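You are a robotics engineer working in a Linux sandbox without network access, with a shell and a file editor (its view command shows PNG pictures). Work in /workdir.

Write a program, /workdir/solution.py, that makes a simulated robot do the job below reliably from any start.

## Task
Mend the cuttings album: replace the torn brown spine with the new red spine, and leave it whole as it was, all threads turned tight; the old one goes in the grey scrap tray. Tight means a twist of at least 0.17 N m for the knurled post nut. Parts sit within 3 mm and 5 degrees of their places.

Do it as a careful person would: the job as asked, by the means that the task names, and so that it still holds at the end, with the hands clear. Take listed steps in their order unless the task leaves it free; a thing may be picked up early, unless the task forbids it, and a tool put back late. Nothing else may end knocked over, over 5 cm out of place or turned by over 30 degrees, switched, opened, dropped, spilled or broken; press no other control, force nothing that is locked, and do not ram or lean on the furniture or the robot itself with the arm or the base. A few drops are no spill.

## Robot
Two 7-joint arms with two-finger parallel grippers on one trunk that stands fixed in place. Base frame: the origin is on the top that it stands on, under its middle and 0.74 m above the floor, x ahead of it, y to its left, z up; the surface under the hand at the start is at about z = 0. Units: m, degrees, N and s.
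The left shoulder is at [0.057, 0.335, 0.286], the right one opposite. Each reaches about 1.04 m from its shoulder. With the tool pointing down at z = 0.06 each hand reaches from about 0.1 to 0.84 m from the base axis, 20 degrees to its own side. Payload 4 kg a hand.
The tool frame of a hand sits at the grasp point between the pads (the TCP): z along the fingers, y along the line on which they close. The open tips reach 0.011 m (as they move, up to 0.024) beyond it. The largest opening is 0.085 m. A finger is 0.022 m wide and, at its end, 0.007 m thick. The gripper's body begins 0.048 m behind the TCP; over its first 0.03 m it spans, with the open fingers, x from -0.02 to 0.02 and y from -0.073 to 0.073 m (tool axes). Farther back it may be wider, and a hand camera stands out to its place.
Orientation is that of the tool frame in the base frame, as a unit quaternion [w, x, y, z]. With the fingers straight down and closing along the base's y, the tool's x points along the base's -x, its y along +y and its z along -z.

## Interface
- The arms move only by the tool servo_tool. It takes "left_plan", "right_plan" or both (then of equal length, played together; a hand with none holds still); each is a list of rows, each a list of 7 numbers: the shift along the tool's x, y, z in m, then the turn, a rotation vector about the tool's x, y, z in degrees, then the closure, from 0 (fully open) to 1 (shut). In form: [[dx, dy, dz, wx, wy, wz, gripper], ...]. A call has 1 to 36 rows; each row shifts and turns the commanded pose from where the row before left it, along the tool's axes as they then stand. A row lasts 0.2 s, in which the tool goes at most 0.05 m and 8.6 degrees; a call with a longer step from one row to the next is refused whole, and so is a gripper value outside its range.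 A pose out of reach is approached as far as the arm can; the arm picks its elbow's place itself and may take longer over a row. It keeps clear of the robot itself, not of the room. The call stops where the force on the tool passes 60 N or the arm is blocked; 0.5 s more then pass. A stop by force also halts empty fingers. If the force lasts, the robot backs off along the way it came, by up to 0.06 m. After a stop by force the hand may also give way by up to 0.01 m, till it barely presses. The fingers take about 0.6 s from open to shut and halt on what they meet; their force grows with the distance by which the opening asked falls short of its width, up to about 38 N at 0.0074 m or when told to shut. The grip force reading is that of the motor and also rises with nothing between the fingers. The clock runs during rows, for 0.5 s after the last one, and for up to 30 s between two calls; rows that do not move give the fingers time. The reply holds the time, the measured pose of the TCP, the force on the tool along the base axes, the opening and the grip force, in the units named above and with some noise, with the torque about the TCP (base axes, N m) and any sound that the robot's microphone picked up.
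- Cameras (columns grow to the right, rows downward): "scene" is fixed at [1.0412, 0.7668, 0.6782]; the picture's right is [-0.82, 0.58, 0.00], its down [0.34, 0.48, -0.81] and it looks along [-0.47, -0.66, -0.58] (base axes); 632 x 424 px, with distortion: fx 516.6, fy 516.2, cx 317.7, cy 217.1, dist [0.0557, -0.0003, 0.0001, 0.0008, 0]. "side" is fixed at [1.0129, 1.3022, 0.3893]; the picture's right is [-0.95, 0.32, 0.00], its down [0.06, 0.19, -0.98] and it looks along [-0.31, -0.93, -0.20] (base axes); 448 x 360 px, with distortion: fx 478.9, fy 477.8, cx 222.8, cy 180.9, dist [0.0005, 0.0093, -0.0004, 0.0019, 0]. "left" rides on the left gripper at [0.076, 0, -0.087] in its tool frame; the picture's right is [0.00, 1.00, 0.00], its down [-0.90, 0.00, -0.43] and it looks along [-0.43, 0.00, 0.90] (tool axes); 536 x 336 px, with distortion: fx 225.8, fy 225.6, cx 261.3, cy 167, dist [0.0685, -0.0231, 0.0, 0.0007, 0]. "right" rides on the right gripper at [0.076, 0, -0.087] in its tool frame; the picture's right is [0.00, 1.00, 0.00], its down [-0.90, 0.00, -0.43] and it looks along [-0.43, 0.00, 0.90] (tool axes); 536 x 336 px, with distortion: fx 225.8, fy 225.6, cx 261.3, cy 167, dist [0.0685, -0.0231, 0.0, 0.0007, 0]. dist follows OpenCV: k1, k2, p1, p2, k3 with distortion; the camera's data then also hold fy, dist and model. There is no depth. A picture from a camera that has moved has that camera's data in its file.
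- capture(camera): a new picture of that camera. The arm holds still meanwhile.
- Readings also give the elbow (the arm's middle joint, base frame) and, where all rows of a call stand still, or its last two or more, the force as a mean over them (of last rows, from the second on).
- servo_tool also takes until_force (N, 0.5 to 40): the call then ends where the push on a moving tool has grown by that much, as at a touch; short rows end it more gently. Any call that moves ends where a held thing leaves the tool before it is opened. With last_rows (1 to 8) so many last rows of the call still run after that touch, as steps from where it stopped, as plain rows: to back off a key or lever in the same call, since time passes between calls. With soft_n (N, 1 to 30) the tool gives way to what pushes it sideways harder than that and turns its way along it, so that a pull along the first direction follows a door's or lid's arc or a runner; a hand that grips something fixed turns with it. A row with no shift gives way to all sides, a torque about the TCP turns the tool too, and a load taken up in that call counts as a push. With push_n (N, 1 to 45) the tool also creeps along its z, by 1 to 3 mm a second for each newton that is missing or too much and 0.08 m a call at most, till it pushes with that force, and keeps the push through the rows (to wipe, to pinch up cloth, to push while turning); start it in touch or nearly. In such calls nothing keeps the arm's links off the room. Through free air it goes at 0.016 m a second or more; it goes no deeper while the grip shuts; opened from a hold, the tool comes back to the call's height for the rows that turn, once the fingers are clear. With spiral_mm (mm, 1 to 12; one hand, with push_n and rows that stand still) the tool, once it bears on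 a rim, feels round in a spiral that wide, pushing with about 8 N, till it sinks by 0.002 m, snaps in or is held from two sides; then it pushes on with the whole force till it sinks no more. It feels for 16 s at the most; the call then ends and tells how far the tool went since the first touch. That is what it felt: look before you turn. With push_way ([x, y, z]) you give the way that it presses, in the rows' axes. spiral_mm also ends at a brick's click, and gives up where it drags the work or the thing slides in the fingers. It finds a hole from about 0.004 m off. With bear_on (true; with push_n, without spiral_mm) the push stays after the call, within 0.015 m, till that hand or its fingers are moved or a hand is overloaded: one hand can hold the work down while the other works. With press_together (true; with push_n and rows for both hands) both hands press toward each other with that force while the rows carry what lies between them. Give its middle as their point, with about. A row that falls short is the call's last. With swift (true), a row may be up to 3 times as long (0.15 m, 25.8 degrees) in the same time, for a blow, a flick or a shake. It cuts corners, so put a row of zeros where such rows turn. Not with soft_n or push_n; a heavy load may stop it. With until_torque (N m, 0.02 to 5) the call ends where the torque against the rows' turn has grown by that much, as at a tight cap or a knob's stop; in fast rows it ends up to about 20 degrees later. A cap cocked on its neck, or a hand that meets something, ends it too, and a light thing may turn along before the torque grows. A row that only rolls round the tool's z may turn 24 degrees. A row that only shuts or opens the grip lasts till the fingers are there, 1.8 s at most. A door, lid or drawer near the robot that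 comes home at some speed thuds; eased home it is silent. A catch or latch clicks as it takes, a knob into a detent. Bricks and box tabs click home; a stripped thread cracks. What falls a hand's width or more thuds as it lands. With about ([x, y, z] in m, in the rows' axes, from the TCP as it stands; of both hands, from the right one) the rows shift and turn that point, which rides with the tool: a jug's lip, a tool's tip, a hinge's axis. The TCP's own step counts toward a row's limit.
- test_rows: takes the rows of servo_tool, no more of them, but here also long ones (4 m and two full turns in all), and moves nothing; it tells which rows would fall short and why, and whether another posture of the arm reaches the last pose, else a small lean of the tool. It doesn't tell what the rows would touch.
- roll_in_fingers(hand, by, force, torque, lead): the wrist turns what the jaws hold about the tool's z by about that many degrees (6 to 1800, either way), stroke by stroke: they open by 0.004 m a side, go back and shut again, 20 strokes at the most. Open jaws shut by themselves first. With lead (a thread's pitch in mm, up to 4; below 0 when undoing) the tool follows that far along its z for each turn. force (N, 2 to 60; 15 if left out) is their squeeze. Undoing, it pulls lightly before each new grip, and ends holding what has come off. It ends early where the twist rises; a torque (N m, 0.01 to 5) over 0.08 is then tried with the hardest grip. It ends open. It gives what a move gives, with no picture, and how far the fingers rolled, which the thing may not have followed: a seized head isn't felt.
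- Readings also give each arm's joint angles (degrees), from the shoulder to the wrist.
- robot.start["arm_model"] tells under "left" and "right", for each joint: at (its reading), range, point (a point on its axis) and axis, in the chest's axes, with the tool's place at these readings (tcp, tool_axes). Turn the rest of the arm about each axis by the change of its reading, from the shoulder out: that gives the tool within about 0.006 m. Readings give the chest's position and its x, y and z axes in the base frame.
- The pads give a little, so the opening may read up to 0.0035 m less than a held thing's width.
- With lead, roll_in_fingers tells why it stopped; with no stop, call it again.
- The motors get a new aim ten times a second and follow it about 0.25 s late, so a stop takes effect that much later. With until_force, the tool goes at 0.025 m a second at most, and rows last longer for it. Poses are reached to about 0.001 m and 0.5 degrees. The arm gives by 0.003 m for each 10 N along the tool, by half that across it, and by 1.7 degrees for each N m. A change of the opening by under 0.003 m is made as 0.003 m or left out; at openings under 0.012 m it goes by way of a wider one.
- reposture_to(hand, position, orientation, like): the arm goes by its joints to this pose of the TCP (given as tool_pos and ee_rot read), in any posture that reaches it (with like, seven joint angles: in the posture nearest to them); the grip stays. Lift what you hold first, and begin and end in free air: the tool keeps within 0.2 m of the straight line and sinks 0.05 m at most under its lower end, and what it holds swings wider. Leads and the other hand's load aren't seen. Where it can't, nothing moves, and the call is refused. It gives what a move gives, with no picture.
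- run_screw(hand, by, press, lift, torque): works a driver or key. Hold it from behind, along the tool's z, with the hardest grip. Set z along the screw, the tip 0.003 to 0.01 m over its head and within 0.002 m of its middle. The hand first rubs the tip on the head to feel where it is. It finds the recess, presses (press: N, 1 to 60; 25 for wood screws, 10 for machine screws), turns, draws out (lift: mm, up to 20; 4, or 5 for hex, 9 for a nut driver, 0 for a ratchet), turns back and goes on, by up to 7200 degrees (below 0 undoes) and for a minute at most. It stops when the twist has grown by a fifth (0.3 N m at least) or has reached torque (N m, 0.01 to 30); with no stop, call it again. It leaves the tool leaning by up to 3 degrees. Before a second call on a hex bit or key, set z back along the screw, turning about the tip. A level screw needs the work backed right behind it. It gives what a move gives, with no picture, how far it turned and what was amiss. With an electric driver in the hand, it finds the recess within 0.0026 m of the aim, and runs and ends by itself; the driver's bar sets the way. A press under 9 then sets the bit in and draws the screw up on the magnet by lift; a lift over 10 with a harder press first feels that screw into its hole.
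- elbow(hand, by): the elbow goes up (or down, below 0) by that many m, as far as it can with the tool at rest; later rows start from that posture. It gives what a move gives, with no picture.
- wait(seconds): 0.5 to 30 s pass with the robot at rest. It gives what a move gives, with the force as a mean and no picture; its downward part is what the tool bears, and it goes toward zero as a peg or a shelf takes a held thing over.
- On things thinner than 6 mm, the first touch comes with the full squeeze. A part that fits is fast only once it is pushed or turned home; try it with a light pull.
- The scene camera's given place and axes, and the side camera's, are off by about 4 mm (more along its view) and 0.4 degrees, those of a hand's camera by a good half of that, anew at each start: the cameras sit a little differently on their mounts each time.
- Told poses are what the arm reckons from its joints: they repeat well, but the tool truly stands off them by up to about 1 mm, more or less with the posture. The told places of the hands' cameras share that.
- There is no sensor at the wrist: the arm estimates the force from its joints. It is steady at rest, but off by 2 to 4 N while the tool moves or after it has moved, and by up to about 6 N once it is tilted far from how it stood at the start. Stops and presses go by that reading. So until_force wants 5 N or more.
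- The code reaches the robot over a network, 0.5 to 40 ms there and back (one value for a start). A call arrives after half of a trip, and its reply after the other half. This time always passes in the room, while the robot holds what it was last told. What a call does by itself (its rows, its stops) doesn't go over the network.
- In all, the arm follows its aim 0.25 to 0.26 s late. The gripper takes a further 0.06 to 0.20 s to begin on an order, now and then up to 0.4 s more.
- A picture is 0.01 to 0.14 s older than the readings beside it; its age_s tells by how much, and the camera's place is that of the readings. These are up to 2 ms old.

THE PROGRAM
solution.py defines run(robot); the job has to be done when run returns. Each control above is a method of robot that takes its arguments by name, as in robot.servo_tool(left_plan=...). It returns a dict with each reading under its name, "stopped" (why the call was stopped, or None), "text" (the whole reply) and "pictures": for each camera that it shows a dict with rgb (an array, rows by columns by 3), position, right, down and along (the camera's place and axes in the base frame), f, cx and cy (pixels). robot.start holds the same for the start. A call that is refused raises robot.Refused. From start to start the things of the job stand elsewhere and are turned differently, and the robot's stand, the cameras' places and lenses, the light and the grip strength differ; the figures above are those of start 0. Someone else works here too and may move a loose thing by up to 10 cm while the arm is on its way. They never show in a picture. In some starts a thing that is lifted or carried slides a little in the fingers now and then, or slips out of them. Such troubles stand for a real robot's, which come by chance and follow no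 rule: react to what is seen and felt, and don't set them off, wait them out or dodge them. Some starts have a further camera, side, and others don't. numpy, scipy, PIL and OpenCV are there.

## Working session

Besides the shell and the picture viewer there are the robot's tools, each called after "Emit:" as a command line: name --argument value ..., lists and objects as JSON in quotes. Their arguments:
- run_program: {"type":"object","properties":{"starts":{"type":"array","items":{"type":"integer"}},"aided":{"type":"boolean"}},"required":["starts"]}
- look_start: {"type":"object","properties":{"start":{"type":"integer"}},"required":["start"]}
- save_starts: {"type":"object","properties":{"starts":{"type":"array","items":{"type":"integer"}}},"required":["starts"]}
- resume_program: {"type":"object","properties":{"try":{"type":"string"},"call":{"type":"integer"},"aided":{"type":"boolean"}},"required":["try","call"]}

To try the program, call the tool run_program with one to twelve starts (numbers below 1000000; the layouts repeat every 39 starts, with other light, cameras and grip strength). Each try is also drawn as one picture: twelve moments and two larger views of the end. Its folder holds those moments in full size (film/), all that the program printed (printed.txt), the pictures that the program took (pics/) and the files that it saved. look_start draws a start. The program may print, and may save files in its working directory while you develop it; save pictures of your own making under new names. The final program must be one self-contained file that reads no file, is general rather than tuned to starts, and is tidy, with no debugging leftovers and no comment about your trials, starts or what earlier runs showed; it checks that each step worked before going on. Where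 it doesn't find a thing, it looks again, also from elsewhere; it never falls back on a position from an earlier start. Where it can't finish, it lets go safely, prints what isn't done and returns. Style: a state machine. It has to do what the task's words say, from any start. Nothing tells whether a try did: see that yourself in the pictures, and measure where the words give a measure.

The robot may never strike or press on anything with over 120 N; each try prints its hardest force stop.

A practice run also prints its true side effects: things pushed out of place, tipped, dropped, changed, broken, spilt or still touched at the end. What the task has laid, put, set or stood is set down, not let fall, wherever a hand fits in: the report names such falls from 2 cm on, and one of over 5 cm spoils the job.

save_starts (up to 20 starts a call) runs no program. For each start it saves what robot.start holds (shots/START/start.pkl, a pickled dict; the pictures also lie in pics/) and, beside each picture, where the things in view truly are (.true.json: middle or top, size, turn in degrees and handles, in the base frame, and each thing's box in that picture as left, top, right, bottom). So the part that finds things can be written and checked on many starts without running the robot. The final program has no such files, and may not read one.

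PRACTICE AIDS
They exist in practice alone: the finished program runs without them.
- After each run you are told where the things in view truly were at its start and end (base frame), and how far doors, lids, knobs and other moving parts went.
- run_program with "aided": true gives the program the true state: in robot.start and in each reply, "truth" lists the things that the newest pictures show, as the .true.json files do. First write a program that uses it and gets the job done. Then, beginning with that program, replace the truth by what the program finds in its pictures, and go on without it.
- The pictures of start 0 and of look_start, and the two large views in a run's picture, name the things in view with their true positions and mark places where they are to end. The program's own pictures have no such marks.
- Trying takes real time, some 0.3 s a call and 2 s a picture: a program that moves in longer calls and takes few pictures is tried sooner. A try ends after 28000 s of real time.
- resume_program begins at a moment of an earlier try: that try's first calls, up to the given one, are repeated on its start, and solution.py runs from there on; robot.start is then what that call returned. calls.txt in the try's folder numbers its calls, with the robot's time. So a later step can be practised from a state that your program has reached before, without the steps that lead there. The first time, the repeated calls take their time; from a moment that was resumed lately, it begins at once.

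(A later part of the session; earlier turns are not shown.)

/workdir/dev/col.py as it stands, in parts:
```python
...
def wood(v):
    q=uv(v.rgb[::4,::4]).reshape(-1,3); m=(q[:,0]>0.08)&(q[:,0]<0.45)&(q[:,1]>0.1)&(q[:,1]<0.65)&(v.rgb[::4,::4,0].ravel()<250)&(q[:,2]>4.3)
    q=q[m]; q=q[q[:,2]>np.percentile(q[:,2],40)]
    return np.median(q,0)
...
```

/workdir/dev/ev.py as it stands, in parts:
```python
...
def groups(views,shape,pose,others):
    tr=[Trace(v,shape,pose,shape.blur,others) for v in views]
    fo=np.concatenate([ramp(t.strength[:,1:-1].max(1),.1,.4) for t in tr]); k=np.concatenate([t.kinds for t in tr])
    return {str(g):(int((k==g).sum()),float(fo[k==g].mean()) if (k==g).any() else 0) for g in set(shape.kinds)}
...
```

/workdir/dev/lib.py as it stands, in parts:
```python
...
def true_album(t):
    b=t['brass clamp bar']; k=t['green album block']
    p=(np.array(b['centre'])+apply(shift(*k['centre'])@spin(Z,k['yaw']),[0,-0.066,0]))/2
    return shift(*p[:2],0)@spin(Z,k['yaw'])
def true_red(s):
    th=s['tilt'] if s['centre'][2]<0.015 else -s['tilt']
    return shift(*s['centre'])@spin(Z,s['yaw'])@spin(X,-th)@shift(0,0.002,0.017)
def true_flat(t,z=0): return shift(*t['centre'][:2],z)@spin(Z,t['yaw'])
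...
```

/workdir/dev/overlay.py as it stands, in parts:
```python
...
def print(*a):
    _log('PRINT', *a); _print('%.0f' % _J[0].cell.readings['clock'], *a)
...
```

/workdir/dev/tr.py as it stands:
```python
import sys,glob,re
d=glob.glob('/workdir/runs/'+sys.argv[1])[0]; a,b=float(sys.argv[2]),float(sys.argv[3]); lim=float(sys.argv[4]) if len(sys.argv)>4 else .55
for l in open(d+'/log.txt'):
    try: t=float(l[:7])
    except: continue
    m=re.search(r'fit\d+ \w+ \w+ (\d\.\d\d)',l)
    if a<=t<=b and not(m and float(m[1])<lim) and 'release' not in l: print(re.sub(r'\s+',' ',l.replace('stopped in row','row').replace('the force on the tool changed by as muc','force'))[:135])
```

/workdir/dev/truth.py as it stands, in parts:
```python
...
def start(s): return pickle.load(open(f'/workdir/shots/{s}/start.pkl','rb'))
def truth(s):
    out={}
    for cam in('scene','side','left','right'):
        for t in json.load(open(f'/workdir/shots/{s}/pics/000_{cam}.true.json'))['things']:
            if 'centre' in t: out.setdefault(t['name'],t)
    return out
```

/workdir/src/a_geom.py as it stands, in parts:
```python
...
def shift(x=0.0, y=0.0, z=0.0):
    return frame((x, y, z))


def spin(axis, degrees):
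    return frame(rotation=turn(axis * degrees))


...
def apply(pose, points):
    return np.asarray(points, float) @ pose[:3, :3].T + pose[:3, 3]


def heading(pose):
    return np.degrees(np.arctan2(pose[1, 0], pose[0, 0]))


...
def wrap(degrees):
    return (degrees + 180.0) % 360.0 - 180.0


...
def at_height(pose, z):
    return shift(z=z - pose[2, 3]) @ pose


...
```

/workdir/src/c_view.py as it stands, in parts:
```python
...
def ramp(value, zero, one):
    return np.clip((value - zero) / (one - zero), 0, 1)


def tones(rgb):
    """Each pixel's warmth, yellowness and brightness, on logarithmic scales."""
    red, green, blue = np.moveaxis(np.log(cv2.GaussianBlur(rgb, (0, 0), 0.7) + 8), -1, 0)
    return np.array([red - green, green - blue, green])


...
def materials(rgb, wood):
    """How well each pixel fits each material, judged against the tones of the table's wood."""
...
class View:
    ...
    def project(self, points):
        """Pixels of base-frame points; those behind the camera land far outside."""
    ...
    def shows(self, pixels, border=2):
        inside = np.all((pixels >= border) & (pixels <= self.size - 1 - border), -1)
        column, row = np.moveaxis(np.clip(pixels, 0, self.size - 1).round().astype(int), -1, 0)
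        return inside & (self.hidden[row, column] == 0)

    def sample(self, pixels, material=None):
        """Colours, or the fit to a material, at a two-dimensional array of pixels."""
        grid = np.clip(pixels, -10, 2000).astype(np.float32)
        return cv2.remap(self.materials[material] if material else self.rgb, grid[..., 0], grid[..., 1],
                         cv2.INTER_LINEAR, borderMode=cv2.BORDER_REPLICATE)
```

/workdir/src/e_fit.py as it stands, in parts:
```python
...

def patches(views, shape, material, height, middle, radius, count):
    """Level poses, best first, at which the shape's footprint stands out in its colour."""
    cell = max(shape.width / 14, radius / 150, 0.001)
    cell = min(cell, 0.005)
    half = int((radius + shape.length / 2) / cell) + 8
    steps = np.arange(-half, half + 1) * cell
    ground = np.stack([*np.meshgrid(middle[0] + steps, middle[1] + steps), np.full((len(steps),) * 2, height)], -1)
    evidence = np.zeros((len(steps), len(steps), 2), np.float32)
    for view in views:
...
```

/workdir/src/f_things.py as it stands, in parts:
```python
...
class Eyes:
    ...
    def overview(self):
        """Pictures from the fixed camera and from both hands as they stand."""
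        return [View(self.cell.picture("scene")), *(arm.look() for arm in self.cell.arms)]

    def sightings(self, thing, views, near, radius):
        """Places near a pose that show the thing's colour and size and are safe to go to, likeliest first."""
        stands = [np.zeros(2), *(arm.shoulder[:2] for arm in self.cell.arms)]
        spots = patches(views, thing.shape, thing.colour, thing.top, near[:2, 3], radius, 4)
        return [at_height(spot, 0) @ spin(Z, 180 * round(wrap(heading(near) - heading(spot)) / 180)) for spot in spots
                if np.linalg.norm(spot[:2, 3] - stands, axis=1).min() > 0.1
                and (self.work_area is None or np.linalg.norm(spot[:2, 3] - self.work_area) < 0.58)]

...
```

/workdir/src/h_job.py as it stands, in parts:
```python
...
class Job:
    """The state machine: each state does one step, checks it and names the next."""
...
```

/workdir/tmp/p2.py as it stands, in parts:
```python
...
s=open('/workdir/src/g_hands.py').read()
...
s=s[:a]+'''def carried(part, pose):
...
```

```bash
cd /workdir && python3 dev/tr.py 021_start135 540 690 0.3 | head -70; ls runs/021_start135/pics | sed -n '1,12p'; cat dev/rr.py
```

```text
 546.0 #158 fit68 album loose 1.00 d 0.3 0.2 -0.3 y0.0 p0.0 r0.0 
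 546.0 #158 around clamp bar -0.5 0.6 0.0 y0.0 p-0.1 r-0.1 
 550.2 #162 fit71 album loose 1.00 d -0.2 -0.2 -0.4 y-0.1 p0.0 r0.0 
 550.2 #162 fit72 bar hand 0.97 d 0.3 -0.1 -2.3 y-0.0 p-0.4 r0.2 
 550.2 #162 held clamp bar True 0.3 -0.1 -19.7 y-0.0 p-0.4 r0.2 w18.0 
 555.6 #169 fit75 bar hand 1.00 d -0.3 0.1 2.3 y-0.1 p1.1 r0.5 
 555.6 #169 held clamp bar True 0.0 0.0 -17.4 y-0.1 p0.6 r0.7 w18.0 
 555.6 #169 fit76 album loose 0.98 d -0.3 0.1 -0.2 y-0.0 p0.0 r0.0 
 559.3 #172 servo r row 7 (right hand): force z57.6 w18.0 F [0.7, 0.0, -2.4] J3,7 16 -93 
 559.3 #172 lowered True 0.4 -0.1 0.2 y-0.0 p0.2 r0.2 
 561.5 #175 fit79 album loose 0.99 d 0.4 0.1 -0.4 y-0.0 p0.0 r0.0 
 561.5 #175 fit80 bar park 1.00 d -0.0 -0.1 -0.1 y-0.1 p0.0 r0.0 
 561.5 #175 LIFT_STRIP 
 561.5 #175 plan packing strip right (0, 0, 0) 
 563.9 #178 fit83 album loose 1.00 d 0.3 -0.2 -0.4 y0.0 p0.0 r0.0 
 570.5 #185 fit86 album loose 0.98 d -0.3 0.1 -0.5 y0.0 p0.0 r0.0 
 570.5 #185 around packing strip 0.2 -0.4 0.1 y0.0 p-0.0 r0.2 
 575.9 #189 fit89 album loose 1.00 d 0.1 0.3 -0.4 y-0.0 p0.0 r0.0 
 575.9 #189 fit90 strip hand 0.96 d -0.8 0.0 -0.4 y-0.1 p0.2 r0.3 
 575.9 #189 held packing strip True -0.8 0.0 -19.5 y-0.1 p0.2 r0.3 w26.0 
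 579.9 #195 fit93 strip hand 0.98 d -0.0 -0.1 0.1 y0.0 p-0.0 r-0.0 
 579.9 #195 held packing strip True -0.8 -0.0 -19.4 y-0.1 p0.1 r0.3 w26.0 
 579.9 #195 fit94 album loose 0.98 d -0.0 -0.5 -0.4 y0.0 p0.0 r0.0 
 582.5 #197 lowered True 0.2 -0.5 -0.2 y-0.2 p-0.0 r-0.1 
 585.2 #200 fit97 album loose 0.89 d -0.2 0.0 -0.2 y-0.0 p0.0 r0.0 
 585.2 #200 fit98 strip park 1.00 d 0.0 -0.5 -0.1 y-0.1 p0.0 r0.0 
 585.2 #200 SCRAP_OLD 
 609.5 #218 identify scrap tray False unknown -510.2 -144.6 0.0 y15.0 p0.0 r0.0 cpu5 
 625.0 #229 PRINT Trouble while putting the brown spine in the tray: the scrap tray is nowhere to be seen. 
 625.0 #229 RECOVER 
 642.8 #245 fit112 album loose 0.98 d -0.0 -0.1 0.1 y-0.0 p0.0 r0.0 
 642.8 #245 identify album True loose 668.9 -91.4 0.0 y98.7 p0.0 r0.0 cpu5 
 642.8 #245 SCRAP_OLD 
 650.2 #249 SOUND heard: thud 
 652.0 #250 SOUND heard: thud 
 663.3 #260 identify scrap tray False lost -510.2 -144.6 0.0 y15.0 p0.0 r0.0 cpu5 
 678.2 #270 PRINT Trouble while putting the brown spine in the tray: the scrap tray is nowhere to be seen. 
 678.2 #270 RECOVER 
000_left.json
000_left.png
000_right.json
000_right.png
000_scene.json
000_scene.png
000_side.json
000_side.png
004_scene.json
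004_scene.png
005_left.json
005_left.png
"""helpers to replay the recorded views and fits of a run"""
exec(open('/workdir/dev/v1.py').read())
import json,re
class Run:
    def __init__(s,name):
        s.dir=glob.glob(f'/workdir/runs/{name}*')[0]; s.rec=pickle.load(open(s.dir+'/rec.pkl','rb'))
        s.v={c:d for k,c,d in s.rec if k=='view'}
        s.files={}; s.wood={side:wood_tone(np.array(Image.open(f'{s.dir}/pics/000_{side}.png').convert('RGB'),np.float32)) for side in('left','right')}
        for side in('left','right'):
            fs=sorted(glob.glob(f'{s.dir}/pics/*_{side}.png'),key=lambda f:int(os.path.basename(f).split('_')[0]))[1:]
            cs=[c for c,d in s.v.items() if d['side']==side]
            s.files.update(zip(cs,fs))
    def view(s,c,mount=None):
        d=s.v[c]; T=d['told']
        p=dict(rgb=np.array(Image.open(s.files[c]).convert('RGB')),right=T[:3,0],down=T[:3,1],along=T[:3,2],position=T[:3,3],f=d['focal'][0],fy=d['focal'][1],cx=d['centre'][0]+.5,cy=d['centre'][1]+.5,dist=d['dist'])
        v=View(p,d['mount'] if mount is None else mount,s.wood[d['side']]); v.tool=d['tool']; v.opening=d['opening']; v.n=c
        return v.hide(d['tool'],finger_hulls(d['opening']))
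    def fit(s,i):
        f=dict(s.rec[i][2]); f['shape']=globals()[f['shape']]; f['others']=[(globals()[n],p) for n,p in f['others']]
        f['views']=[s.view(c,f['mount']) for c in f['views'] if c is not None]; return f
    def show(s,i,k=2,pose=None):
        f=s.fit(i); return [draw(v,[(f['shape'],f['pose'] if pose is None else pose,f['others'])],k) for v in f['views']]
    def redo(s,i,**kw):
        f=s.fit(i); f.update(kw); return measure(f['views'],f['shape'],f['guess'],f['spread'],f['slide']*(f['shape'] is not NUT),f['others'],f['reach'])
```

View /workdir/runs/021_start135/film.png

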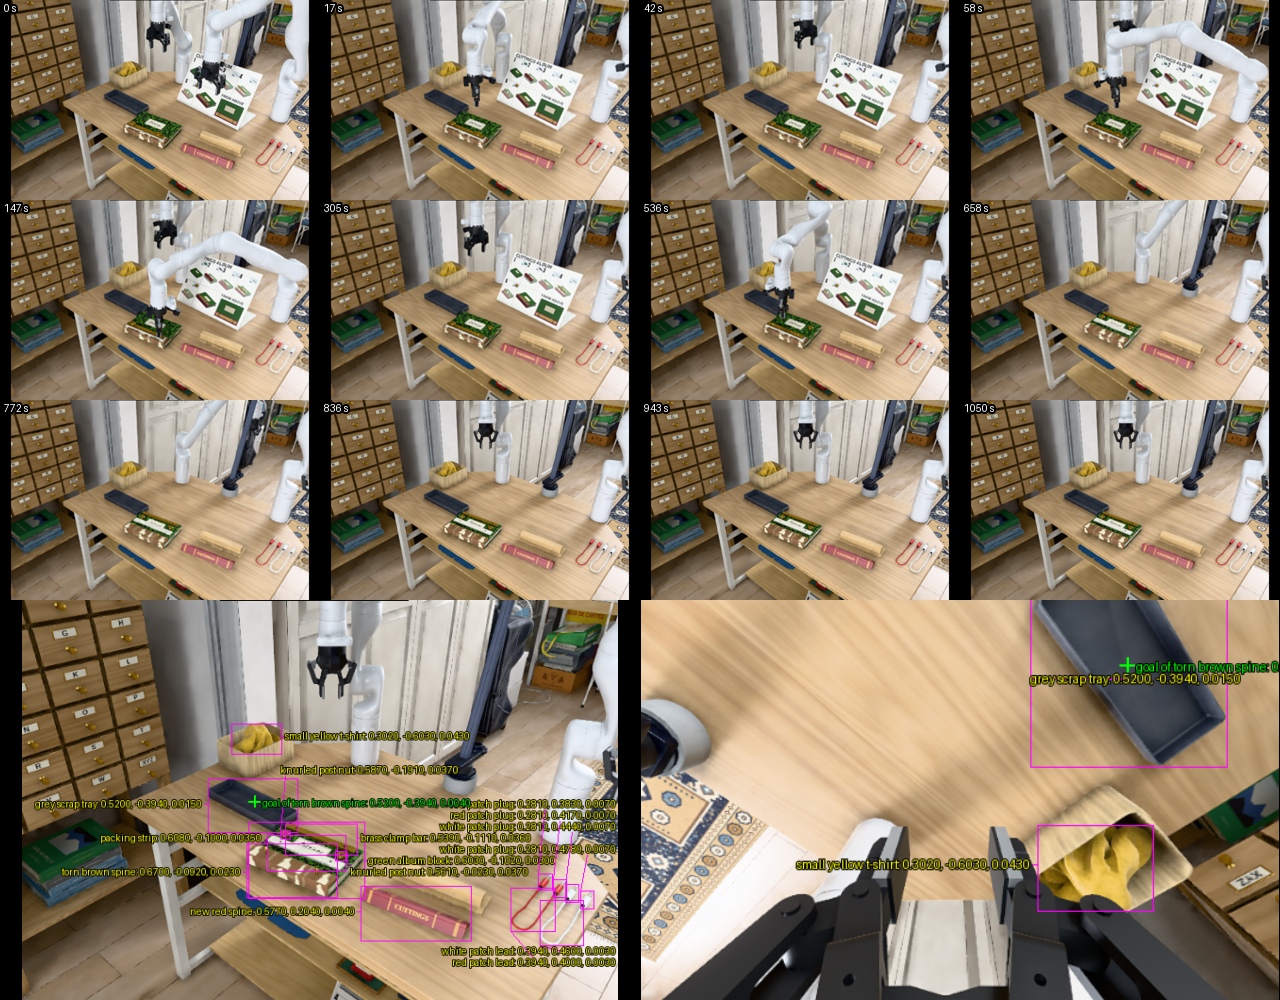

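Emit:
save_starts --starts '[135,1000,1001,1002,1003,1004,1005,1006,1007,1008,1009,1010,1011,1012,1013,1014,1015,1016,1017,1018]'

```text
shots/135: start.pkl, pics/000_scene.true.json, pics/000_right.true.json, pics/000_left.true.json, pics/000_side.true.json
shots/1000: start.pkl, pics/000_scene.true.json, pics/000_right.true.json, pics/000_left.true.json, pics/000_side.true.json
shots/1001: start.pkl, pics/000_scene.true.json, pics/000_right.true.json, pics/000_left.true.json, pics/000_side.true.json
shots/1002: start.pkl, pics/000_scene.true.json, pics/000_right.true.json, pics/000_left.true.json, pics/000_side.true.json
shots/1003: start.pkl, pics/000_scene.true.json, pics/000_right.true.json, pics/000_left.true.json, pics/000_side.true.json
shots/1004: start.pkl, pics/000_scene.true.json, pics/000_right.true.json, pics/000_left.true.json, pics/000_side.true.json
shots/1005: start.pkl, pics/000_scene.true.json, pics/000_right.true.json, pics/000_left.true.json, pics/000_side.true.json
shots/1006: start.pkl, pics/000_scene.true.json, pics/000_right.true.json, pics/000_left.true.json, pics/000_side.true.json
shots/1007: start.pkl, pics/000_scene.true.json, pics/000_right.true.json, pics/000_left.true.json, pics/000_side.true.json
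shots/1008: start.pkl, pics/000_scene.true.json, pics/000_right.true.json, pics/000_left.true.json, pics/000_side.true.json
shots/1009: start.pkl, pics/000_scene.true.json, pics/000_right.true.json, pics/000_left.true.json, pics/000_side.true.json
shots/1010: start.pkl, pics/000_scene.true.json, pics/000_right.true.json, pics/000_left.true.json, pics/000_side.true.json
shots/1011: start.pkl, pics/000_scene.true.json, pics/000_right.true.json, pics/000_left.true.json, pics/000_side.true.json
shots/1012: start.pkl, pics/000_scene.true.json, pics/000_right.true.json, pics/000_left.true.json, pics/000_side.true.json
shots/1013: start.pkl, pics/000_scene.true.json, pics/000_right.true.json, pics/000_left.true.json, pics/000_side.true.json
shots/1014: start.pkl, pics/000_scene.true.json, pics/000_right.true.json, pics/000_left.true.json, pics/000_side.true.json
shots/1015: start.pkl, pics/000_scene.true.json, pics/000_right.true.json, pics/000_left.true.json, pics/000_side.true.json
shots/1016: start.pkl, pics/000_scene.true.json, pics/000_right.true.json, pics/000_left.true.json, pics/000_side.true.json
shots/1017: start.pkl, pics/000_scene.true.json, pics/000_right.true.json, pics/000_left.true.json, pics/000_side.true.json
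shots/1018: start.pkl, pics/000_scene.true.json, pics/000_right.true.json, pics/000_left.true.json, pics/000_side.true.json
```

```bash
cd /workdir; cat dev/lib.py | head -60; cat dev/v1.py | head -40; ls dev; sed -n 140,157p src/e_fit.py
```

```text
import glob,pickle,sys,os
for f in sorted(glob.glob('/workdir/src/*.py')): exec(compile(open(f).read(),f,'exec'))
sys.path.insert(0,'/workdir/dev')
from truth import *
from PIL import Image,ImageDraw
np.set_printoptions(precision=4,suppress=True,linewidth=170)
def log(run): return pickle.load(open(glob.glob(f'/workdir/runs/{run}*/log.pkl')[0],'rb'))
def ortho(v,F,xr,yr,res):
    xs=np.arange(xr[0],xr[1],res); ys=np.arange(yr[1],yr[0],-res)
    P=np.stack([*np.meshgrid(xs,ys),np.zeros((len(ys),len(xs)))],-1)
    return v.sample(v.project(apply(F,P))).clip(0,255).astype(np.uint8)
def ruler(im,xr,yr,res,step=0.01):
    im=Image.fromarray(im); d=ImageDraw.Draw(im)
    for x in np.arange(np.ceil(xr[0]/step)*step,xr[1],step):
        u=(x-xr[0])/res; d.line([(u,0),(u,8)],fill='cyan'); d.text((u+2,8),'%d'%round(x*1e3),fill='cyan')
    for y in np.arange(np.ceil(yr[0]/step)*step,yr[1],step):
        u=(yr[1]-y)/res; d.line([(0,u),(8,u)],fill='cyan'); d.text((10,u-5),'%d'%round(y*1e3),fill='cyan')
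    return im
def stack(ims,out,vertical=True):
    ims=[i if isinstance(i,Image.Image) else Image.fromarray(i) for i in ims]
    W=max(i.width for i in ims) if vertical else sum(i.width for i in ims); H=sum(i.height for i in ims) if vertical else max(i.height for i in ims)
    M=Image.new('RGB',(W,H)); o=0
    for i in ims: M.paste(i,(0,o) if vertical else (o,0)); o+=i.height if vertical else i.width
    M.save(out)
def true_album(t):
    b=t['brass clamp bar']; k=t['green album block']
    p=(np.array(b['centre'])+apply(shift(*k['centre'])@spin(Z,k['yaw']),[0,-0.066,0]))/2
    return shift(*p[:2],0)@spin(Z,k['yaw'])
def true_red(s):
    th=s['tilt'] if s['centre'][2]<0.015 else -s['tilt']
    return shift(*s['centre'])@spin(Z,s['yaw'])@spin(X,-th)@shift(0,0.002,0.017)
def true_flat(t,z=0): return shift(*t['centre'][:2],z)@spin(Z,t['yaw'])
def scatter(D,ij,xr,yr,col,size=700):
    im=Image.new('RGB',(size,size),'white'); d=ImageDraw.Draw(im)
    f=lambda x,y:((x-xr[0])/(xr[1]-xr[0])*size,(yr[1]-y)/(yr[1]-yr[0])*size)
    for r,ax in((xr,0),(yr,1)):
        st=0.2 if r[1]-r[0]<3.5 else 0.5
        for g in np.arange(np.ceil(r[0]/st)*st,r[1],st):
            a,b=(f(g,yr[0]),f(g,yr[1])) if ax==0 else (f(xr[0],g),f(xr[1],g)); d.line([a,b],fill=(220,220,220)); d.text((a[0]+1,a[1]-11),'%.1f'%g,fill='black')
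    for k,q in D.items():
        for p in q: u,v=f(p[ij[0]],p[ij[1]]); d.ellipse([u-1.5,v-1.5,u+1.5,v+1.5],fill=col[k])
    return im
exec(open('/workdir/dev/lib.py').read())
def tool_of(p):
    r=p['read']; s=p['cam']; w,x,y,z=r[s+'_ee_rot']; return frame(r[s+'_tool_pos'],Rotation.from_quat([x,y,z,w]).as_matrix()),r[s+'_grip_width']
def view(p,mount=np.eye(4)):
    v=View(p,mount)
    if p.get('cam') in('left','right'): T,w=tool_of(p); v.hide(T,finger_hulls(w))
    return v
COL=dict(cover=(0,90,0),green=(0,255,0),pale=(255,255,255),grey=(0,0,255),brass=(255,220,0),brown=(150,70,20),red=(255,0,0))
def classes(v):
    im=np.zeros_like(v.rgb)+50
    for k,c in COL.items(): m=v.materials[k][...,None]; im=im*(1-m)+m*np.array(c)
    return im.astype(np.uint8)
def outline(v):
    im=v.rgb.astype(np.uint8).copy(); e=cv2.morphologyEx(v.hidden,cv2.MORPH_GRADIENT,np.ones((2,2)))>0; im[e]=(0,255,255); return im
def sheet(ims,cols,out,k=1.0):
    ims=[i if isinstance(i,Image.Image) else Image.fromarray(i) for i in ims]
    if k!=1: ims=[i.resize((int(i.width*k),int(i.height*k)),Image.LANCZOS) for i in ims]
    W=max(i.width for i in ims);H=max(i.height for i in ims); M=Image.new('RGB',(W*cols,H*((len(ims)+cols-1)//cols)))
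    for j,i in enumerate(ims): M.paste(i,(j%cols*W,j//cols*H))
    M.save(out)
def draw(v,items,k=2,reach=3):
    im=Image.fromarray(v.rgb.astype(np.uint8)).resize((v.size[0]*k,v.size[1]*k),Image.LANCZOS); d=ImageDraw.Draw(im)
    for shape,pose,others in items:
        t=Trace(v,shape,pose,reach,others)
        if not len(t.points): continue
        m,w=t.nearest()
        for p,mm,ww in zip(t.pixels,m,w):
            u=(p+0.5)*k-0.5; c='cyan' if abs(mm)<0.8 and ww>0.15 else 'magenta'
            d.ellipse([u[0]-1,u[1]-1,u[0]+1,u[1]+1],fill=c)
    return im
def ps(P): 
    e=Rotation.from_matrix(P[:3,:3]).as_euler('ZYX',degrees=True); return '%7.2f %7.2f %6.2f  yaw %7.2f pitch %5.2f roll %6.2f'%(*(P[:3,3]*1e3),*e)
def oth(A): return [(BROWN_SPINE,A@shift(z=.04)),(STRIP,A@shift(z=.046)),(BAR,A@shift(z=.054)),(NUT,A@shift(.075,0,.064)),(NUT,A@shift(-.075,0,.064))]
def mount_of(L,s,cam,tags=('cal','album')):
    V=[view(p) for p in L if p['cam']==cam and p['tag'] in tags]; A0=true_album(truth(s))
    A=fit_edges(V,ALBUM,A0,[.01,.01,0,0,0,3],[12,8,4,3,2,2],oth(A0),[.003,.003,.004,.3,.3,.3]); return V[0].mount,A
base.py
bundle.py
cal2.py
cal3.py
co.py
col.py
dbg.py
drop.py
e1.py
e2.py
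e3.py
e4.py
e5.py
e6.py
e7.py
e8.py
e9.py
ed.py
ev.py
ev2.py
eva.py
flip.py
inh.py
kin.py
lib.py
mk.sh
mock.py
old_arm.py
overlay.py
reach.py
red.py
rr.py
sum.py
tents.py
tr.py
truth.py
v1.py
        within, whole = (cv2.boxFilter(turned, -1, tuple(size.tolist()), normalize=False) for size in (inner, outer))
        around = whole - within
        score = (within[..., 0] / np.maximum(within[..., 1], 0.8 * inner.prod())
                 - 0.7 * around[..., 0] / np.maximum(around[..., 1], 0.3 * (outer.prod() - inner.prod())))
        score[beyond] = -1
        for _ in range(count):
            row, column = np.unravel_index(score.argmax(), score.shape)
            found.append((score[row, column], shift(*middle[:2], height) @ spin(Z, yaw) @ shift(steps[column], steps[row])))
            cv2.rectangle(score, (column, row) - inner // 2, (column, row) + inner // 2, -1, -1)
    best = []
    for score, pose in sorted(found, key=lambda entry: -entry[0]):
        if score > 0.15 and len(best) < count and all(
                np.any(np.abs(apply(inverse(other), pose[:3, 3])[:2]) > np.array([shape.length, shape.width]) * 0.6)
                for other in best):
            best.append(pose)
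    return best
```

Emit:
save_starts --starts '[1019,1020,1021,1022,1023,1024,1025,1026,1027,1028,1029,1030,1031,1032,1033,1034,1035,1036,1037,1038]'

```text
shots/1019: start.pkl, pics/000_scene.true.json, pics/000_right.true.json, pics/000_left.true.json, pics/000_side.true.json
shots/1020: start.pkl, pics/000_scene.true.json, pics/000_right.true.json, pics/000_left.true.json, pics/000_side.true.json
shots/1021: start.pkl, pics/000_scene.true.json, pics/000_right.true.json, pics/000_left.true.json, pics/000_side.true.json
shots/1022: start.pkl, pics/000_scene.true.json, pics/000_right.true.json, pics/000_left.true.json, pics/000_side.true.json
shots/1023: start.pkl, pics/000_scene.true.json, pics/000_right.true.json, pics/000_left.true.json, pics/000_side.true.json
shots/1024: start.pkl, pics/000_scene.true.json, pics/000_right.true.json, pics/000_left.true.json, pics/000_side.true.json
shots/1025: start.pkl, pics/000_scene.true.json, pics/000_right.true.json, pics/000_left.true.json, pics/000_side.true.json
shots/1026: start.pkl, pics/000_scene.true.json, pics/000_right.true.json, pics/000_left.true.json, pics/000_side.true.json
shots/1027: start.pkl, pics/000_scene.true.json, pics/000_right.true.json, pics/000_left.true.json, pics/000_side.true.json
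shots/1028: start.pkl, pics/000_scene.true.json, pics/000_right.true.json, pics/000_left.true.json, pics/000_side.true.json
shots/1029: start.pkl, pics/000_scene.true.json, pics/000_right.true.json, pics/000_left.true.json, pics/000_side.true.json
shots/1030: start.pkl, pics/000_scene.true.json, pics/000_right.true.json, pics/000_left.true.json, pics/000_side.true.json
shots/1031: start.pkl, pics/000_scene.true.json, pics/000_right.true.json, pics/000_left.true.json, pics/000_side.true.json
shots/1032: start.pkl, pics/000_scene.true.json, pics/000_right.true.json, pics/000_left.true.json, pics/000_side.true.json
shots/1033: start.pkl, pics/000_scene.true.json, pics/000_right.true.json, pics/000_left.true.json, pics/000_side.true.json
shots/1034: start.pkl, pics/000_scene.true.json, pics/000_right.true.json, pics/000_left.true.json, pics/000_side.true.json
shots/1035: start.pkl, pics/000_scene.true.json, pics/000_right.true.json, pics/000_left.true.json, pics/000_side.true.json
shots/1036: start.pkl, pics/000_scene.true.json, pics/000_right.true.json, pics/000_left.true.json, pics/000_side.true.json
shots/1037: start.pkl, pics/000_scene.true.json, pics/000_right.true.json, pics/000_left.true.json, pics/000_side.true.json
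shots/1038: start.pkl, pics/000_scene.true.json, pics/000_right.true.json, pics/000_left.true.json, pics/000_side.true.json
```

Emit:
save_starts --starts '[1039,1040,1041,1042,1043,1044,1045,1046,1047,1048,1049,1050,1051,1052,1053,1054,1055,1056,1057,1058]'

```text
shots/1039: start.pkl, pics/000_scene.true.json, pics/000_right.true.json, pics/000_left.true.json, pics/000_side.true.json
shots/1040: start.pkl, pics/000_scene.true.json, pics/000_right.true.json, pics/000_left.true.json, pics/000_side.true.json
shots/1041: start.pkl, pics/000_scene.true.json, pics/000_right.true.json, pics/000_left.true.json, pics/000_side.true.json
shots/1042: start.pkl, pics/000_scene.true.json, pics/000_right.true.json, pics/000_left.true.json, pics/000_side.true.json
shots/1043: start.pkl, pics/000_scene.true.json, pics/000_right.true.json, pics/000_left.true.json, pics/000_side.true.json
shots/1044: start.pkl, pics/000_scene.true.json, pics/000_right.true.json, pics/000_left.true.json, pics/000_side.true.json
shots/1045: start.pkl, pics/000_scene.true.json, pics/000_right.true.json, pics/000_left.true.json, pics/000_side.true.json
shots/1046: start.pkl, pics/000_scene.true.json, pics/000_right.true.json, pics/000_left.true.json, pics/000_side.true.json
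shots/1047: start.pkl, pics/000_scene.true.json, pics/000_right.true.json, pics/000_left.true.json, pics/000_side.true.json
shots/1048: start.pkl, pics/000_scene.true.json, pics/000_right.true.json, pics/000_left.true.json, pics/000_side.true.json
shots/1049: start.pkl, pics/000_scene.true.json, pics/000_right.true.json, pics/000_left.true.json, pics/000_side.true.json
shots/1050: start.pkl, pics/000_scene.true.json, pics/000_right.true.json, pics/000_left.true.json, pics/000_side.true.json
shots/1051: start.pkl, pics/000_scene.true.json, pics/000_right.true.json, pics/000_left.true.json, pics/000_side.true.json
shots/1052: start.pkl, pics/000_scene.true.json, pics/000_right.true.json, pics/000_left.true.json, pics/000_side.true.json
shots/1053: start.pkl, pics/000_scene.true.json, pics/000_right.true.json, pics/000_left.true.json, pics/000_side.true.json
shots/1054: start.pkl, pics/000_scene.true.json, pics/000_right.true.json, pics/000_left.true.json, pics/000_side.true.json
shots/1055: start.pkl, pics/000_scene.true.json, pics/000_right.true.json, pics/000_left.true.json, pics/000_side.true.json
shots/1056: start.pkl, pics/000_scene.true.json, pics/000_right.true.json, pics/000_left.true.json, pics/000_side.true.json
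shots/1057: start.pkl, pics/000_scene.true.json, pics/000_right.true.json, pics/000_left.true.json, pics/000_side.true.json
shots/1058: start.pkl, pics/000_scene.true.json, pics/000_right.true.json, pics/000_left.true.json, pics/000_side.true.json
```

Emit:
save_starts --starts '[1059,1060,1061,1062,1063,1064,1065,1066,1067,1068,1069,1070,1071,1072,1073,1074,1075,1076,1077,1078]'

```text
shots/1059: start.pkl, pics/000_scene.true.json, pics/000_right.true.json, pics/000_left.true.json, pics/000_side.true.json
shots/1060: start.pkl, pics/000_scene.true.json, pics/000_right.true.json, pics/000_left.true.json, pics/000_side.true.json
shots/1061: start.pkl, pics/000_scene.true.json, pics/000_right.true.json, pics/000_left.true.json, pics/000_side.true.json
shots/1062: start.pkl, pics/000_scene.true.json, pics/000_right.true.json, pics/000_left.true.json, pics/000_side.true.json
shots/1063: start.pkl, pics/000_scene.true.json, pics/000_right.true.json, pics/000_left.true.json, pics/000_side.true.json
shots/1064: start.pkl, pics/000_scene.true.json, pics/000_right.true.json, pics/000_left.true.json, pics/000_side.true.json
shots/1065: start.pkl, pics/000_scene.true.json, pics/000_right.true.json, pics/000_left.true.json, pics/000_side.true.json
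shots/1066: start.pkl, pics/000_scene.true.json, pics/000_right.true.json, pics/000_left.true.json, pics/000_side.true.json
shots/1067: start.pkl, pics/000_scene.true.json, pics/000_right.true.json, pics/000_left.true.json, pics/000_side.true.json
shots/1068: start.pkl, pics/000_scene.true.json, pics/000_right.true.json, pics/000_left.true.json, pics/000_side.true.json
shots/1069: start.pkl, pics/000_scene.true.json, pics/000_right.true.json, pics/000_left.true.json, pics/000_side.true.json
shots/1070: start.pkl, pics/000_scene.true.json, pics/000_right.true.json, pics/000_left.true.json, pics/000_side.true.json
shots/1071: start.pkl, pics/000_scene.true.json, pics/000_right.true.json, pics/000_left.true.json, pics/000_side.true.json
shots/1072: start.pkl, pics/000_scene.true.json, pics/000_right.true.json, pics/000_left.true.json, pics/000_side.true.json
shots/1073: start.pkl, pics/000_scene.true.json, pics/000_right.true.json, pics/000_left.true.json, pics/000_side.true.json
shots/1074: start.pkl, pics/000_scene.true.json, pics/000_right.true.json, pics/000_left.true.json, pics/000_side.true.json
shots/1075: start.pkl, pics/000_scene.true.json, pics/000_right.true.json, pics/000_left.true.json, pics/000_side.true.json
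shots/1076: start.pkl, pics/000_scene.true.json, pics/000_right.true.json, pics/000_left.true.json, pics/000_side.true.json
shots/1077: start.pkl, pics/000_scene.true.json, pics/000_right.true.json, pics/000_left.true.json, pics/000_side.true.json
shots/1078: start.pkl, pics/000_scene.true.json, pics/000_right.true.json, pics/000_left.true.json, pics/000_side.true.json
```

Emit:
save_starts --starts '[1079,1080,1081,1082,1083,1084,1085,1086,1087,1088,1089,1090,1091,1092,1093,1094,1095,1096,1097,1098]'

```text
shots/1079: start.pkl, pics/000_scene.true.json, pics/000_right.true.json, pics/000_left.true.json, pics/000_side.true.json
shots/1080: start.pkl, pics/000_scene.true.json, pics/000_right.true.json, pics/000_left.true.json, pics/000_side.true.json
shots/1081: start.pkl, pics/000_scene.true.json, pics/000_right.true.json, pics/000_left.true.json, pics/000_side.true.json
shots/1082: start.pkl, pics/000_scene.true.json, pics/000_right.true.json, pics/000_left.true.json, pics/000_side.true.json
shots/1083: start.pkl, pics/000_scene.true.json, pics/000_right.true.json, pics/000_left.true.json, pics/000_side.true.json
shots/1084: start.pkl, pics/000_scene.true.json, pics/000_right.true.json, pics/000_left.true.json, pics/000_side.true.json
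shots/1085: start.pkl, pics/000_scene.true.json, pics/000_right.true.json, pics/000_left.true.json, pics/000_side.true.json
shots/1086: start.pkl, pics/000_scene.true.json, pics/000_right.true.json, pics/000_left.true.json, pics/000_side.true.json
shots/1087: start.pkl, pics/000_scene.true.json, pics/000_right.true.json, pics/000_left.true.json, pics/000_side.true.json
shots/1088: start.pkl, pics/000_scene.true.json, pics/000_right.true.json, pics/000_left.true.json, pics/000_side.true.json
shots/1089: start.pkl, pics/000_scene.true.json, pics/000_right.true.json, pics/000_left.true.json, pics/000_side.true.json
shots/1090: start.pkl, pics/000_scene.true.json, pics/000_right.true.json, pics/000_left.true.json, pics/000_side.true.json
shots/1091: start.pkl, pics/000_scene.true.json, pics/000_right.true.json, pics/000_left.true.json, pics/000_side.true.json
shots/1092: start.pkl, pics/000_scene.true.json, pics/000_right.true.json, pics/000_left.true.json, pics/000_side.true.json
shots/1093: start.pkl, pics/000_scene.true.json, pics/000_right.true.json, pics/000_left.true.json, pics/000_side.true.json
shots/1094: start.pkl, pics/000_scene.true.json, pics/000_right.true.json, pics/000_left.true.json, pics/000_side.true.json
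shots/1095: start.pkl, pics/000_scene.true.json, pics/000_right.true.json, pics/000_left.true.json, pics/000_side.true.json
shots/1096: start.pkl, pics/000_scene.true.json, pics/000_right.true.json, pics/000_left.true.json, pics/000_side.true.json
shots/1097: start.pkl, pics/000_scene.true.json, pics/000_right.true.json, pics/000_left.true.json, pics/000_side.true.json
shots/1098: start.pkl, pics/000_scene.true.json, pics/000_right.true.json, pics/000_left.true.json, pics/000_side.true.json
```

Emit:
save_starts --starts '[1099,1100,1101,1102,1103,1104,1105,1106,1107,1108,1109,1110,1111,1112,1113,1114,1115,1116,1117,1118]'

```text
shots/1099: start.pkl, pics/000_scene.true.json, pics/000_right.true.json, pics/000_left.true.json, pics/000_side.true.json
shots/1100: start.pkl, pics/000_scene.true.json, pics/000_right.true.json, pics/000_left.true.json, pics/000_side.true.json
shots/1101: start.pkl, pics/000_scene.true.json, pics/000_right.true.json, pics/000_left.true.json, pics/000_side.true.json
shots/1102: start.pkl, pics/000_scene.true.json, pics/000_right.true.json, pics/000_left.true.json, pics/000_side.true.json
shots/1103: start.pkl, pics/000_scene.true.json, pics/000_right.true.json, pics/000_left.true.json, pics/000_side.true.json
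shots/1104: start.pkl, pics/000_scene.true.json, pics/000_right.true.json, pics/000_left.true.json, pics/000_side.true.json
shots/1105: start.pkl, pics/000_scene.true.json, pics/000_right.true.json, pics/000_left.true.json, pics/000_side.true.json
shots/1106: start.pkl, pics/000_scene.true.json, pics/000_right.true.json, pics/000_left.true.json, pics/000_side.true.json
shots/1107: start.pkl, pics/000_scene.true.json, pics/000_right.true.json, pics/000_left.true.json, pics/000_side.true.json
shots/1108: start.pkl, pics/000_scene.true.json, pics/000_right.true.json, pics/000_left.true.json, pics/000_side.true.json
shots/1109: start.pkl, pics/000_scene.true.json, pics/000_right.true.json, pics/000_left.true.json, pics/000_side.true.json
shots/1110: start.pkl, pics/000_scene.true.json, pics/000_right.true.json, pics/000_left.true.json, pics/000_side.true.json
shots/1111: start.pkl, pics/000_scene.true.json, pics/000_right.true.json, pics/000_left.true.json, pics/000_side.true.json
shots/1112: start.pkl, pics/000_scene.true.json, pics/000_right.true.json, pics/000_left.true.json, pics/000_side.true.json
shots/1113: start.pkl, pics/000_scene.true.json, pics/000_right.true.json, pics/000_left.true.json, pics/000_side.true.json
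shots/1114: start.pkl, pics/000_scene.true.json, pics/000_right.true.json, pics/000_left.true.json, pics/000_side.true.json
shots/1115: start.pkl, pics/000_scene.true.json, pics/000_right.true.json, pics/000_left.true.json, pics/000_side.true.json
shots/1116: start.pkl, pics/000_scene.true.json, pics/000_right.true.json, pics/000_left.true.json, pics/000_side.true.json
shots/1117: start.pkl, pics/000_scene.true.json, pics/000_right.true.json, pics/000_left.true.json, pics/000_side.true.json
shots/1118: start.pkl, pics/000_scene.true.json, pics/000_right.true.json, pics/000_left.true.json, pics/000_side.true.json
```

```bash
cd /workdir; cat dev/truth.py; du -sh shots runs; df -h . | tail -1
```

```text
import json,pickle,numpy as np
def start(s): return pickle.load(open(f'/workdir/shots/{s}/start.pkl','rb'))
def truth(s):
    out={}
    for cam in('scene','side','left','right'):
        for t in json.load(open(f'/workdir/shots/{s}/pics/000_{cam}.true.json'))['things']:
            if 'centre' in t: out.setdefault(t['name'],t)
    return out
556M	shots
3.0G	runs
/dev/vda        252G  5.1G   77G   7% /
```

```bash
cd /workdir && cat > dev/sv.py <<'E'
"""survey check on saved starts: python3 dev/sv.py part nparts"""
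exec(open('/workdir/dev/v1.py').read())
import time
class Still:
    class Refused(Exception): pass
    def __init__(s,n): s.start=start(n)
    def capture(s,camera):
        if camera not in s.start['pictures']: raise s.Refused(camera)
        return {**s.start,'pictures':{camera:s.start['pictures'][camera]}}
ALL=sorted(int(os.path.basename(d)) for d in glob.glob('/workdir/shots/*') if os.path.basename(d).isdigit())
def trues(n):
    t=truth(n); A=true_album(t); R=true_red(t['new red spine'])
    return {'album':A@shift(y=.086),'red spine':shift(*t['new red spine']['centre'][:2],0)@spin(Z,heading(R)),'scrap tray':true_flat(t['grey scrap tray'])}
def err(spot,T): return np.linalg.norm(spot[:2,3]-T[:2,3]),abs(wrap(2*(heading(spot)-heading(T)))/2)
if __name__=='__main__' and len(sys.argv)>2:
    for n in ALL[int(sys.argv[1])::int(sys.argv[2])]:
        job=Job(Still(n)); e=job.eyes; V=e.overview(); T=trues(n); out=[]
        for th in(e.album,e.new,e.tray):
            sp=e.sightings(th,V,shift(.3),.85); E=[err(s,T[th.name]) for s in sp]
            rank=next((i for i,x in enumerate(E) if x[0]<.06),-1); out.append('%s rank %d of %d e%.0f a%.0f'%(th.name[:3],rank,len(sp),E[rank][0]*1e3 if E else -1,E[rank][1] if E else -1)+(' BAD' if rank else ''))
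        print(n,n%39,' | '.join(out),flush=True)
E
(python3 dev/sv.py 0 2 > tmp/sv0.out 2>&1 &  python3 dev/sv.py 1 2 > tmp/sv1.out 2>&1; wait); cat tmp/sv[01].out | wc -l; grep -h "BAD\|Error" tmp/sv[01].out; python3 - <<'E'
import re,numpy as np
L=open('/workdir/tmp/sv0.out').readlines()+open('/workdir/tmp/sv1.out').readlines()
for k in('alb','red','scr'):
    a=np.array([list(map(int,re.search(k+r' rank (\S+) of (\d+) e(\S+) a(\S+)',l).groups())) for l in L]); print(k,'n cand',np.bincount(a[:,1]),'err',np.percentile(a[:,2],[50,90,100]),np.percentile(a[:,3],[50,90,100]))
E
```

```text
75
22 22 alb rank 0 of 4 e3 a1 | red rank 0 of 4 e2 a1 | scr rank 1 of 4 e3 a1 BAD
KeyError: 'grey scrap tray'
135 18 alb rank 0 of 3 e7 a0 | red rank 0 of 3 e20 a1 | scr rank 1 of 4 e17 a3 BAD
KeyError: 'grey scrap tray'Traceback (most recent call last):
  File "<stdin>", line 4, in <module>
AttributeError: 'NoneType' object has no attribute 'groups'
```

```bash
cd /workdir && python3 - <<'E'
exec(open('/workdir/dev/v1.py').read())
import json
ALL=sorted(int(os.path.basename(d)) for d in glob.glob('/workdir/shots/*') if os.path.basename(d).isdigit())
print(len(ALL))
for n in ALL:
    seen={}
    for cam in('scene','side','left','right'):
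        f=f'/workdir/shots/{n}/pics/000_{cam}.true.json'
        if not os.path.exists(f): print(n,'no',cam); continue
        names={t['name'] for t in json.load(open(f))['things']}
        for k in('green album block','new red spine','grey scrap tray'):
            if k in names: seen.setdefault(k,[]).append(cam)
    bad={k:seen.get(k) for k in('green album block','new red spine','grey scrap tray') if 'scene' not in seen.get(k,[])}
    if bad: print(n,n%39,bad)
E
```

```text
159
```

```bash
cd /workdir && sed -i "s/t=truth(n); A=true_album/t={**truth(n%39),**truth(n)}; A=true_album/" dev/sv.py && cat > tmp/svs.py <<'E'
import re,numpy as np
L=open('/workdir/tmp/sv0.out').readlines()+open('/workdir/tmp/sv1.out').readlines()
print(len(L)); [print(l.strip()) for l in L if 'BAD' in l or 'rank' not in l]
L=[l for l in L if 'rank' in l]
for k in('alb','red','scr'):
    a=np.array([list(map(int,re.search(k+r' rank (\S+) of (\d+) e(\S+) a(\S+)',l).groups())) for l in L]); print(k,'n cand',np.bincount(a[:,1]),'err',np.percentile(a[:,2],[50,90,100]),np.percentile(a[:,3],[50,90,100]))
E
time (python3 dev/sv.py 0 2 > tmp/sv0.out 2>&1 &  python3 dev/sv.py 1 2 > tmp/sv1.out 2>&1; wait); python3 tmp/svs.py
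```

```text
159
22 22 alb rank 0 of 4 e3 a1 | red rank 0 of 4 e2 a1 | scr rank 1 of 4 e3 a1 BAD
135 18 alb rank 0 of 3 e7 a0 | red rank 0 of 3 e20 a1 | scr rank 1 of 4 e17 a3 BAD
alb n cand [  0   0   4 104  51] err [ 3.  6. 11.] [1. 2. 4.]
red n cand [  0   0   8  17 134] err [ 9. 20. 35.] [ 1.  3. 23.]
scr n cand [  0   0   2   9 148] err [ 4.  9. 20.] [1. 2. 5.]
real	1m13.176s
user	2m22.882s
sys	0m0.416s
```

```bash
cd /workdir && cat > tmp/b1.py <<'E'
exec(open('/workdir/dev/sv.py').read().split("if __name__")[0])
import inspect
src=open('/workdir/src/e_fit.py').read(); src=src[src.index('def patches'):].replace('best.append(pose)','best.append(pose); SC.append(score)'); SC=[]; exec(src)
def woodness(v):
    w,y,l=tones(v.rgb)-v.wood[:,None,None]
    return (ramp(abs(w),.1,.06)*ramp(abs(y),.22,.12)*ramp(l,-1.0,-.6)).astype(np.float32)
def ring(V,sh,spot):
    a,b=sh.length/2+.03,sh.width/2+.045; t=np.linspace(-1,1,20)
    P=np.r_[np.c_[t*a,t*0+b],np.c_[t*a,t*0-b],np.c_[t[::3]*0+a,t[::3]*b],np.c_[t[::3]*0-a,t[::3]*b]]; P=apply(spot,np.c_[P,P[:,0]*0])[None]
    s=n=0
    for v in V: px=v.project(P); m=v.shows(px); s+=(m*v.sample(px,'wood')).sum(); n+=m.sum()
    return s/max(n,1)
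R={}
for n in ALL[int(sys.argv[1])::2]:
    job=Job(Still(n)); e=job.eyes; V=e.overview(); T=trues(n)
    for v in V: v.materials['wood']=woodness(v)
    for th in(e.album,e.new,e.tray):
        SC.clear(); sp=patches(V,th.shape,th.colour,th.top,[.3,0],.85,5)
        R[n,th.name]=[(sc,ring(V,th.shape,at_height(s,0)),err(s,T[th.name])[0],np.linalg.norm(s[:2,3]-T['album'][:2,3]),*s[:2,3],sum(v.shows(v.project(s[:3,3])) for v in V)) for s,sc in zip(sp,SC)]
pickle.dump(R,open(f'/workdir/tmp/b1_{sys.argv[1]}.pkl','wb'))
E
python3 tmp/b1.py 0 & python3 tmp/b1.py 1; wait; cat > tmp/b2.py <<'E'
import pickle,numpy as np
np.set_printoptions(precision=2,suppress=True,linewidth=170)
R={**pickle.load(open('/workdir/tmp/b1_0.pkl','rb')),**pickle.load(open('/workdir/tmp/b1_1.pkl','rb'))}
for name in('album','red spine','scrap tray'):
    T=np.array([(k[0],*c) for k,v in R.items() if k[1]==name for c in v]); t=T[T[:,3]<.06]; f=T[T[:,3]>=.06]
    print(name,len(t),'true score',np.percentile(t[:,1],[0,5,50]),'ring',np.percentile(t[:,2],[0,5,50]),'dist',t[:,4].max(),'views',np.bincount(t[:,7].astype(int)))
    print('  false score',np.percentile(f[:,1],[50,95,100]),'ring',np.percentile(f[:,2],[50,95,100]))
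    print('  weakest true',t[np.argsort(t[:,1])[:4]].round(2).tolist())
    g=f[f[:,4]<.55]; print('  strongest false near',g[np.argsort(-g[:,1])[:5]].round(2).tolist())
    print('  product true',np.sort(t[:,1]*t[:,2])[:5],'false',np.sort(f[:,1]*f[:,2])[-5:],'false near',np.sort(g[:,1]*g[:,2])[-5:])
E
python3 tmp/b2.py
```

```text
album 159 true score [0.61 0.66 0.7 ] ring [0.26 0.36 0.63] dist 0.011204732019237102 views [  0   0  22 137]
  false score [0.27 0.5  0.65] ring [0.46 0.71 1.  ]
  weakest true [[1078.0, 0.61, 0.75, 0.01, 0.01, 0.32, 0.13, 3.0], [135.0, 0.64, 0.72, 0.01, 0.01, 0.59, -0.1, 2.0], [1044.0, 0.64, 0.7, 0.0, 0.0, 0.57, -0.08, 3.0], [18.0, 0.64, 0.7, 0.0, 0.0, 0.58, -0.1, 3.0]]
  strongest false near [[33.0, 0.54, 0.54, 0.3, 0.3, 0.18, 0.03, 1.0], [1.0, 0.53, 0.68, 0.34, 0.34, 0.21, 0.11, 1.0], [1088.0, 0.51, 0.36, 0.32, 0.32, 0.17, 0.21, 1.0], [1033.0, 0.51, 0.4, 0.24, 0.24, 0.19, 0.09, 1.0], [35.0, 0.51, 0.69, 0.25, 0.25, 0.19, 0.12, 1.0]]
  product true [0.18 0.19 0.23 0.23 0.23] false [0.35 0.35 0.36 0.37 0.37] false near [0.35 0.35 0.36 0.37 0.37]
red spine 324 true score [0.15 0.16 0.32] ring [0.16 0.53 0.83] dist 0.4387717175471522 views [  0  36 268  20]
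  false score [0.19 0.24 0.37] ring [0.68 0.86 1.  ]
  weakest true [[1059.0, 0.15, 0.76, 0.05, 0.3, 0.56, 0.39, 2.0], [1103.0, 0.15, 0.66, 0.06, 0.34, 0.59, 0.38, 2.0], [1029.0, 0.15, 0.73, 0.03, 0.34, 0.6, 0.3, 3.0], [6.0, 0.15, 0.72, 0.05, 0.3, 0.55, 0.38, 1.0]]
  strongest false near [[1056.0, 0.37, 0.7, 0.1, 0.46, 0.36, 0.33, 2.0], [1017.0, 0.34, 0.51, 0.1, 0.46, 0.37, 0.32, 1.0], [3.0, 0.31, 0.72, 0.08, 0.44, 0.37, 0.31, 2.0], [1095.0, 0.29, 0.71, 0.11, 0.47, 0.36, 0.33, 1.0], [27.0, 0.28, 0.72, 0.11, 0.43, 0.47, 0.54, 2.0]]
  product true [0.05 0.06 0.06 0.07 0.07] false [0.2  0.21 0.21 0.23 0.26] false near [0.2  0.21 0.21 0.23 0.26]
scrap tray 159 true score [0.6  0.71 0.87] ring [0.37 0.61 0.84] dist 0.3950295712801323 views [  0   0 105  54]
  false score [0.47 0.62 0.75] ring [0.2  0.66 0.95]
  weakest true [[135.0, 0.6, 0.83, 0.02, 0.29, 0.54, -0.39, 2.0], [1006.0, 0.6, 0.68, 0.0, 0.34, 0.52, -0.42, 2.0], [22.0, 0.61, 0.57, 0.0, 0.36, 0.68, 0.18, 3.0], [37.0, 0.62, 0.66, 0.01, 0.32, 0.55, -0.31, 2.0]]
  strongest false near [[1007.0, 0.72, 0.56, 0.47, 0.48, 0.97, -0.26, 1.0], [24.0, 0.69, 0.68, 0.66, 0.46, 1.0, 0.26, 1.0], [1025.0, 0.66, 0.74, 0.6, 0.35, 0.9, 0.2, 1.0], [1005.0, 0.65, 0.7, 0.74, 0.54, 1.1, 0.07, 1.0], [1063.0, 0.62, 0.03, 0.59, 0.42, 0.03, 0.14, 1.0]]
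  product true [0.27 0.34 0.4  0.41 0.41] false [0.43 0.45 0.47 0.49 0.53] false near [0.4  0.41 0.45 0.47 0.49]
```

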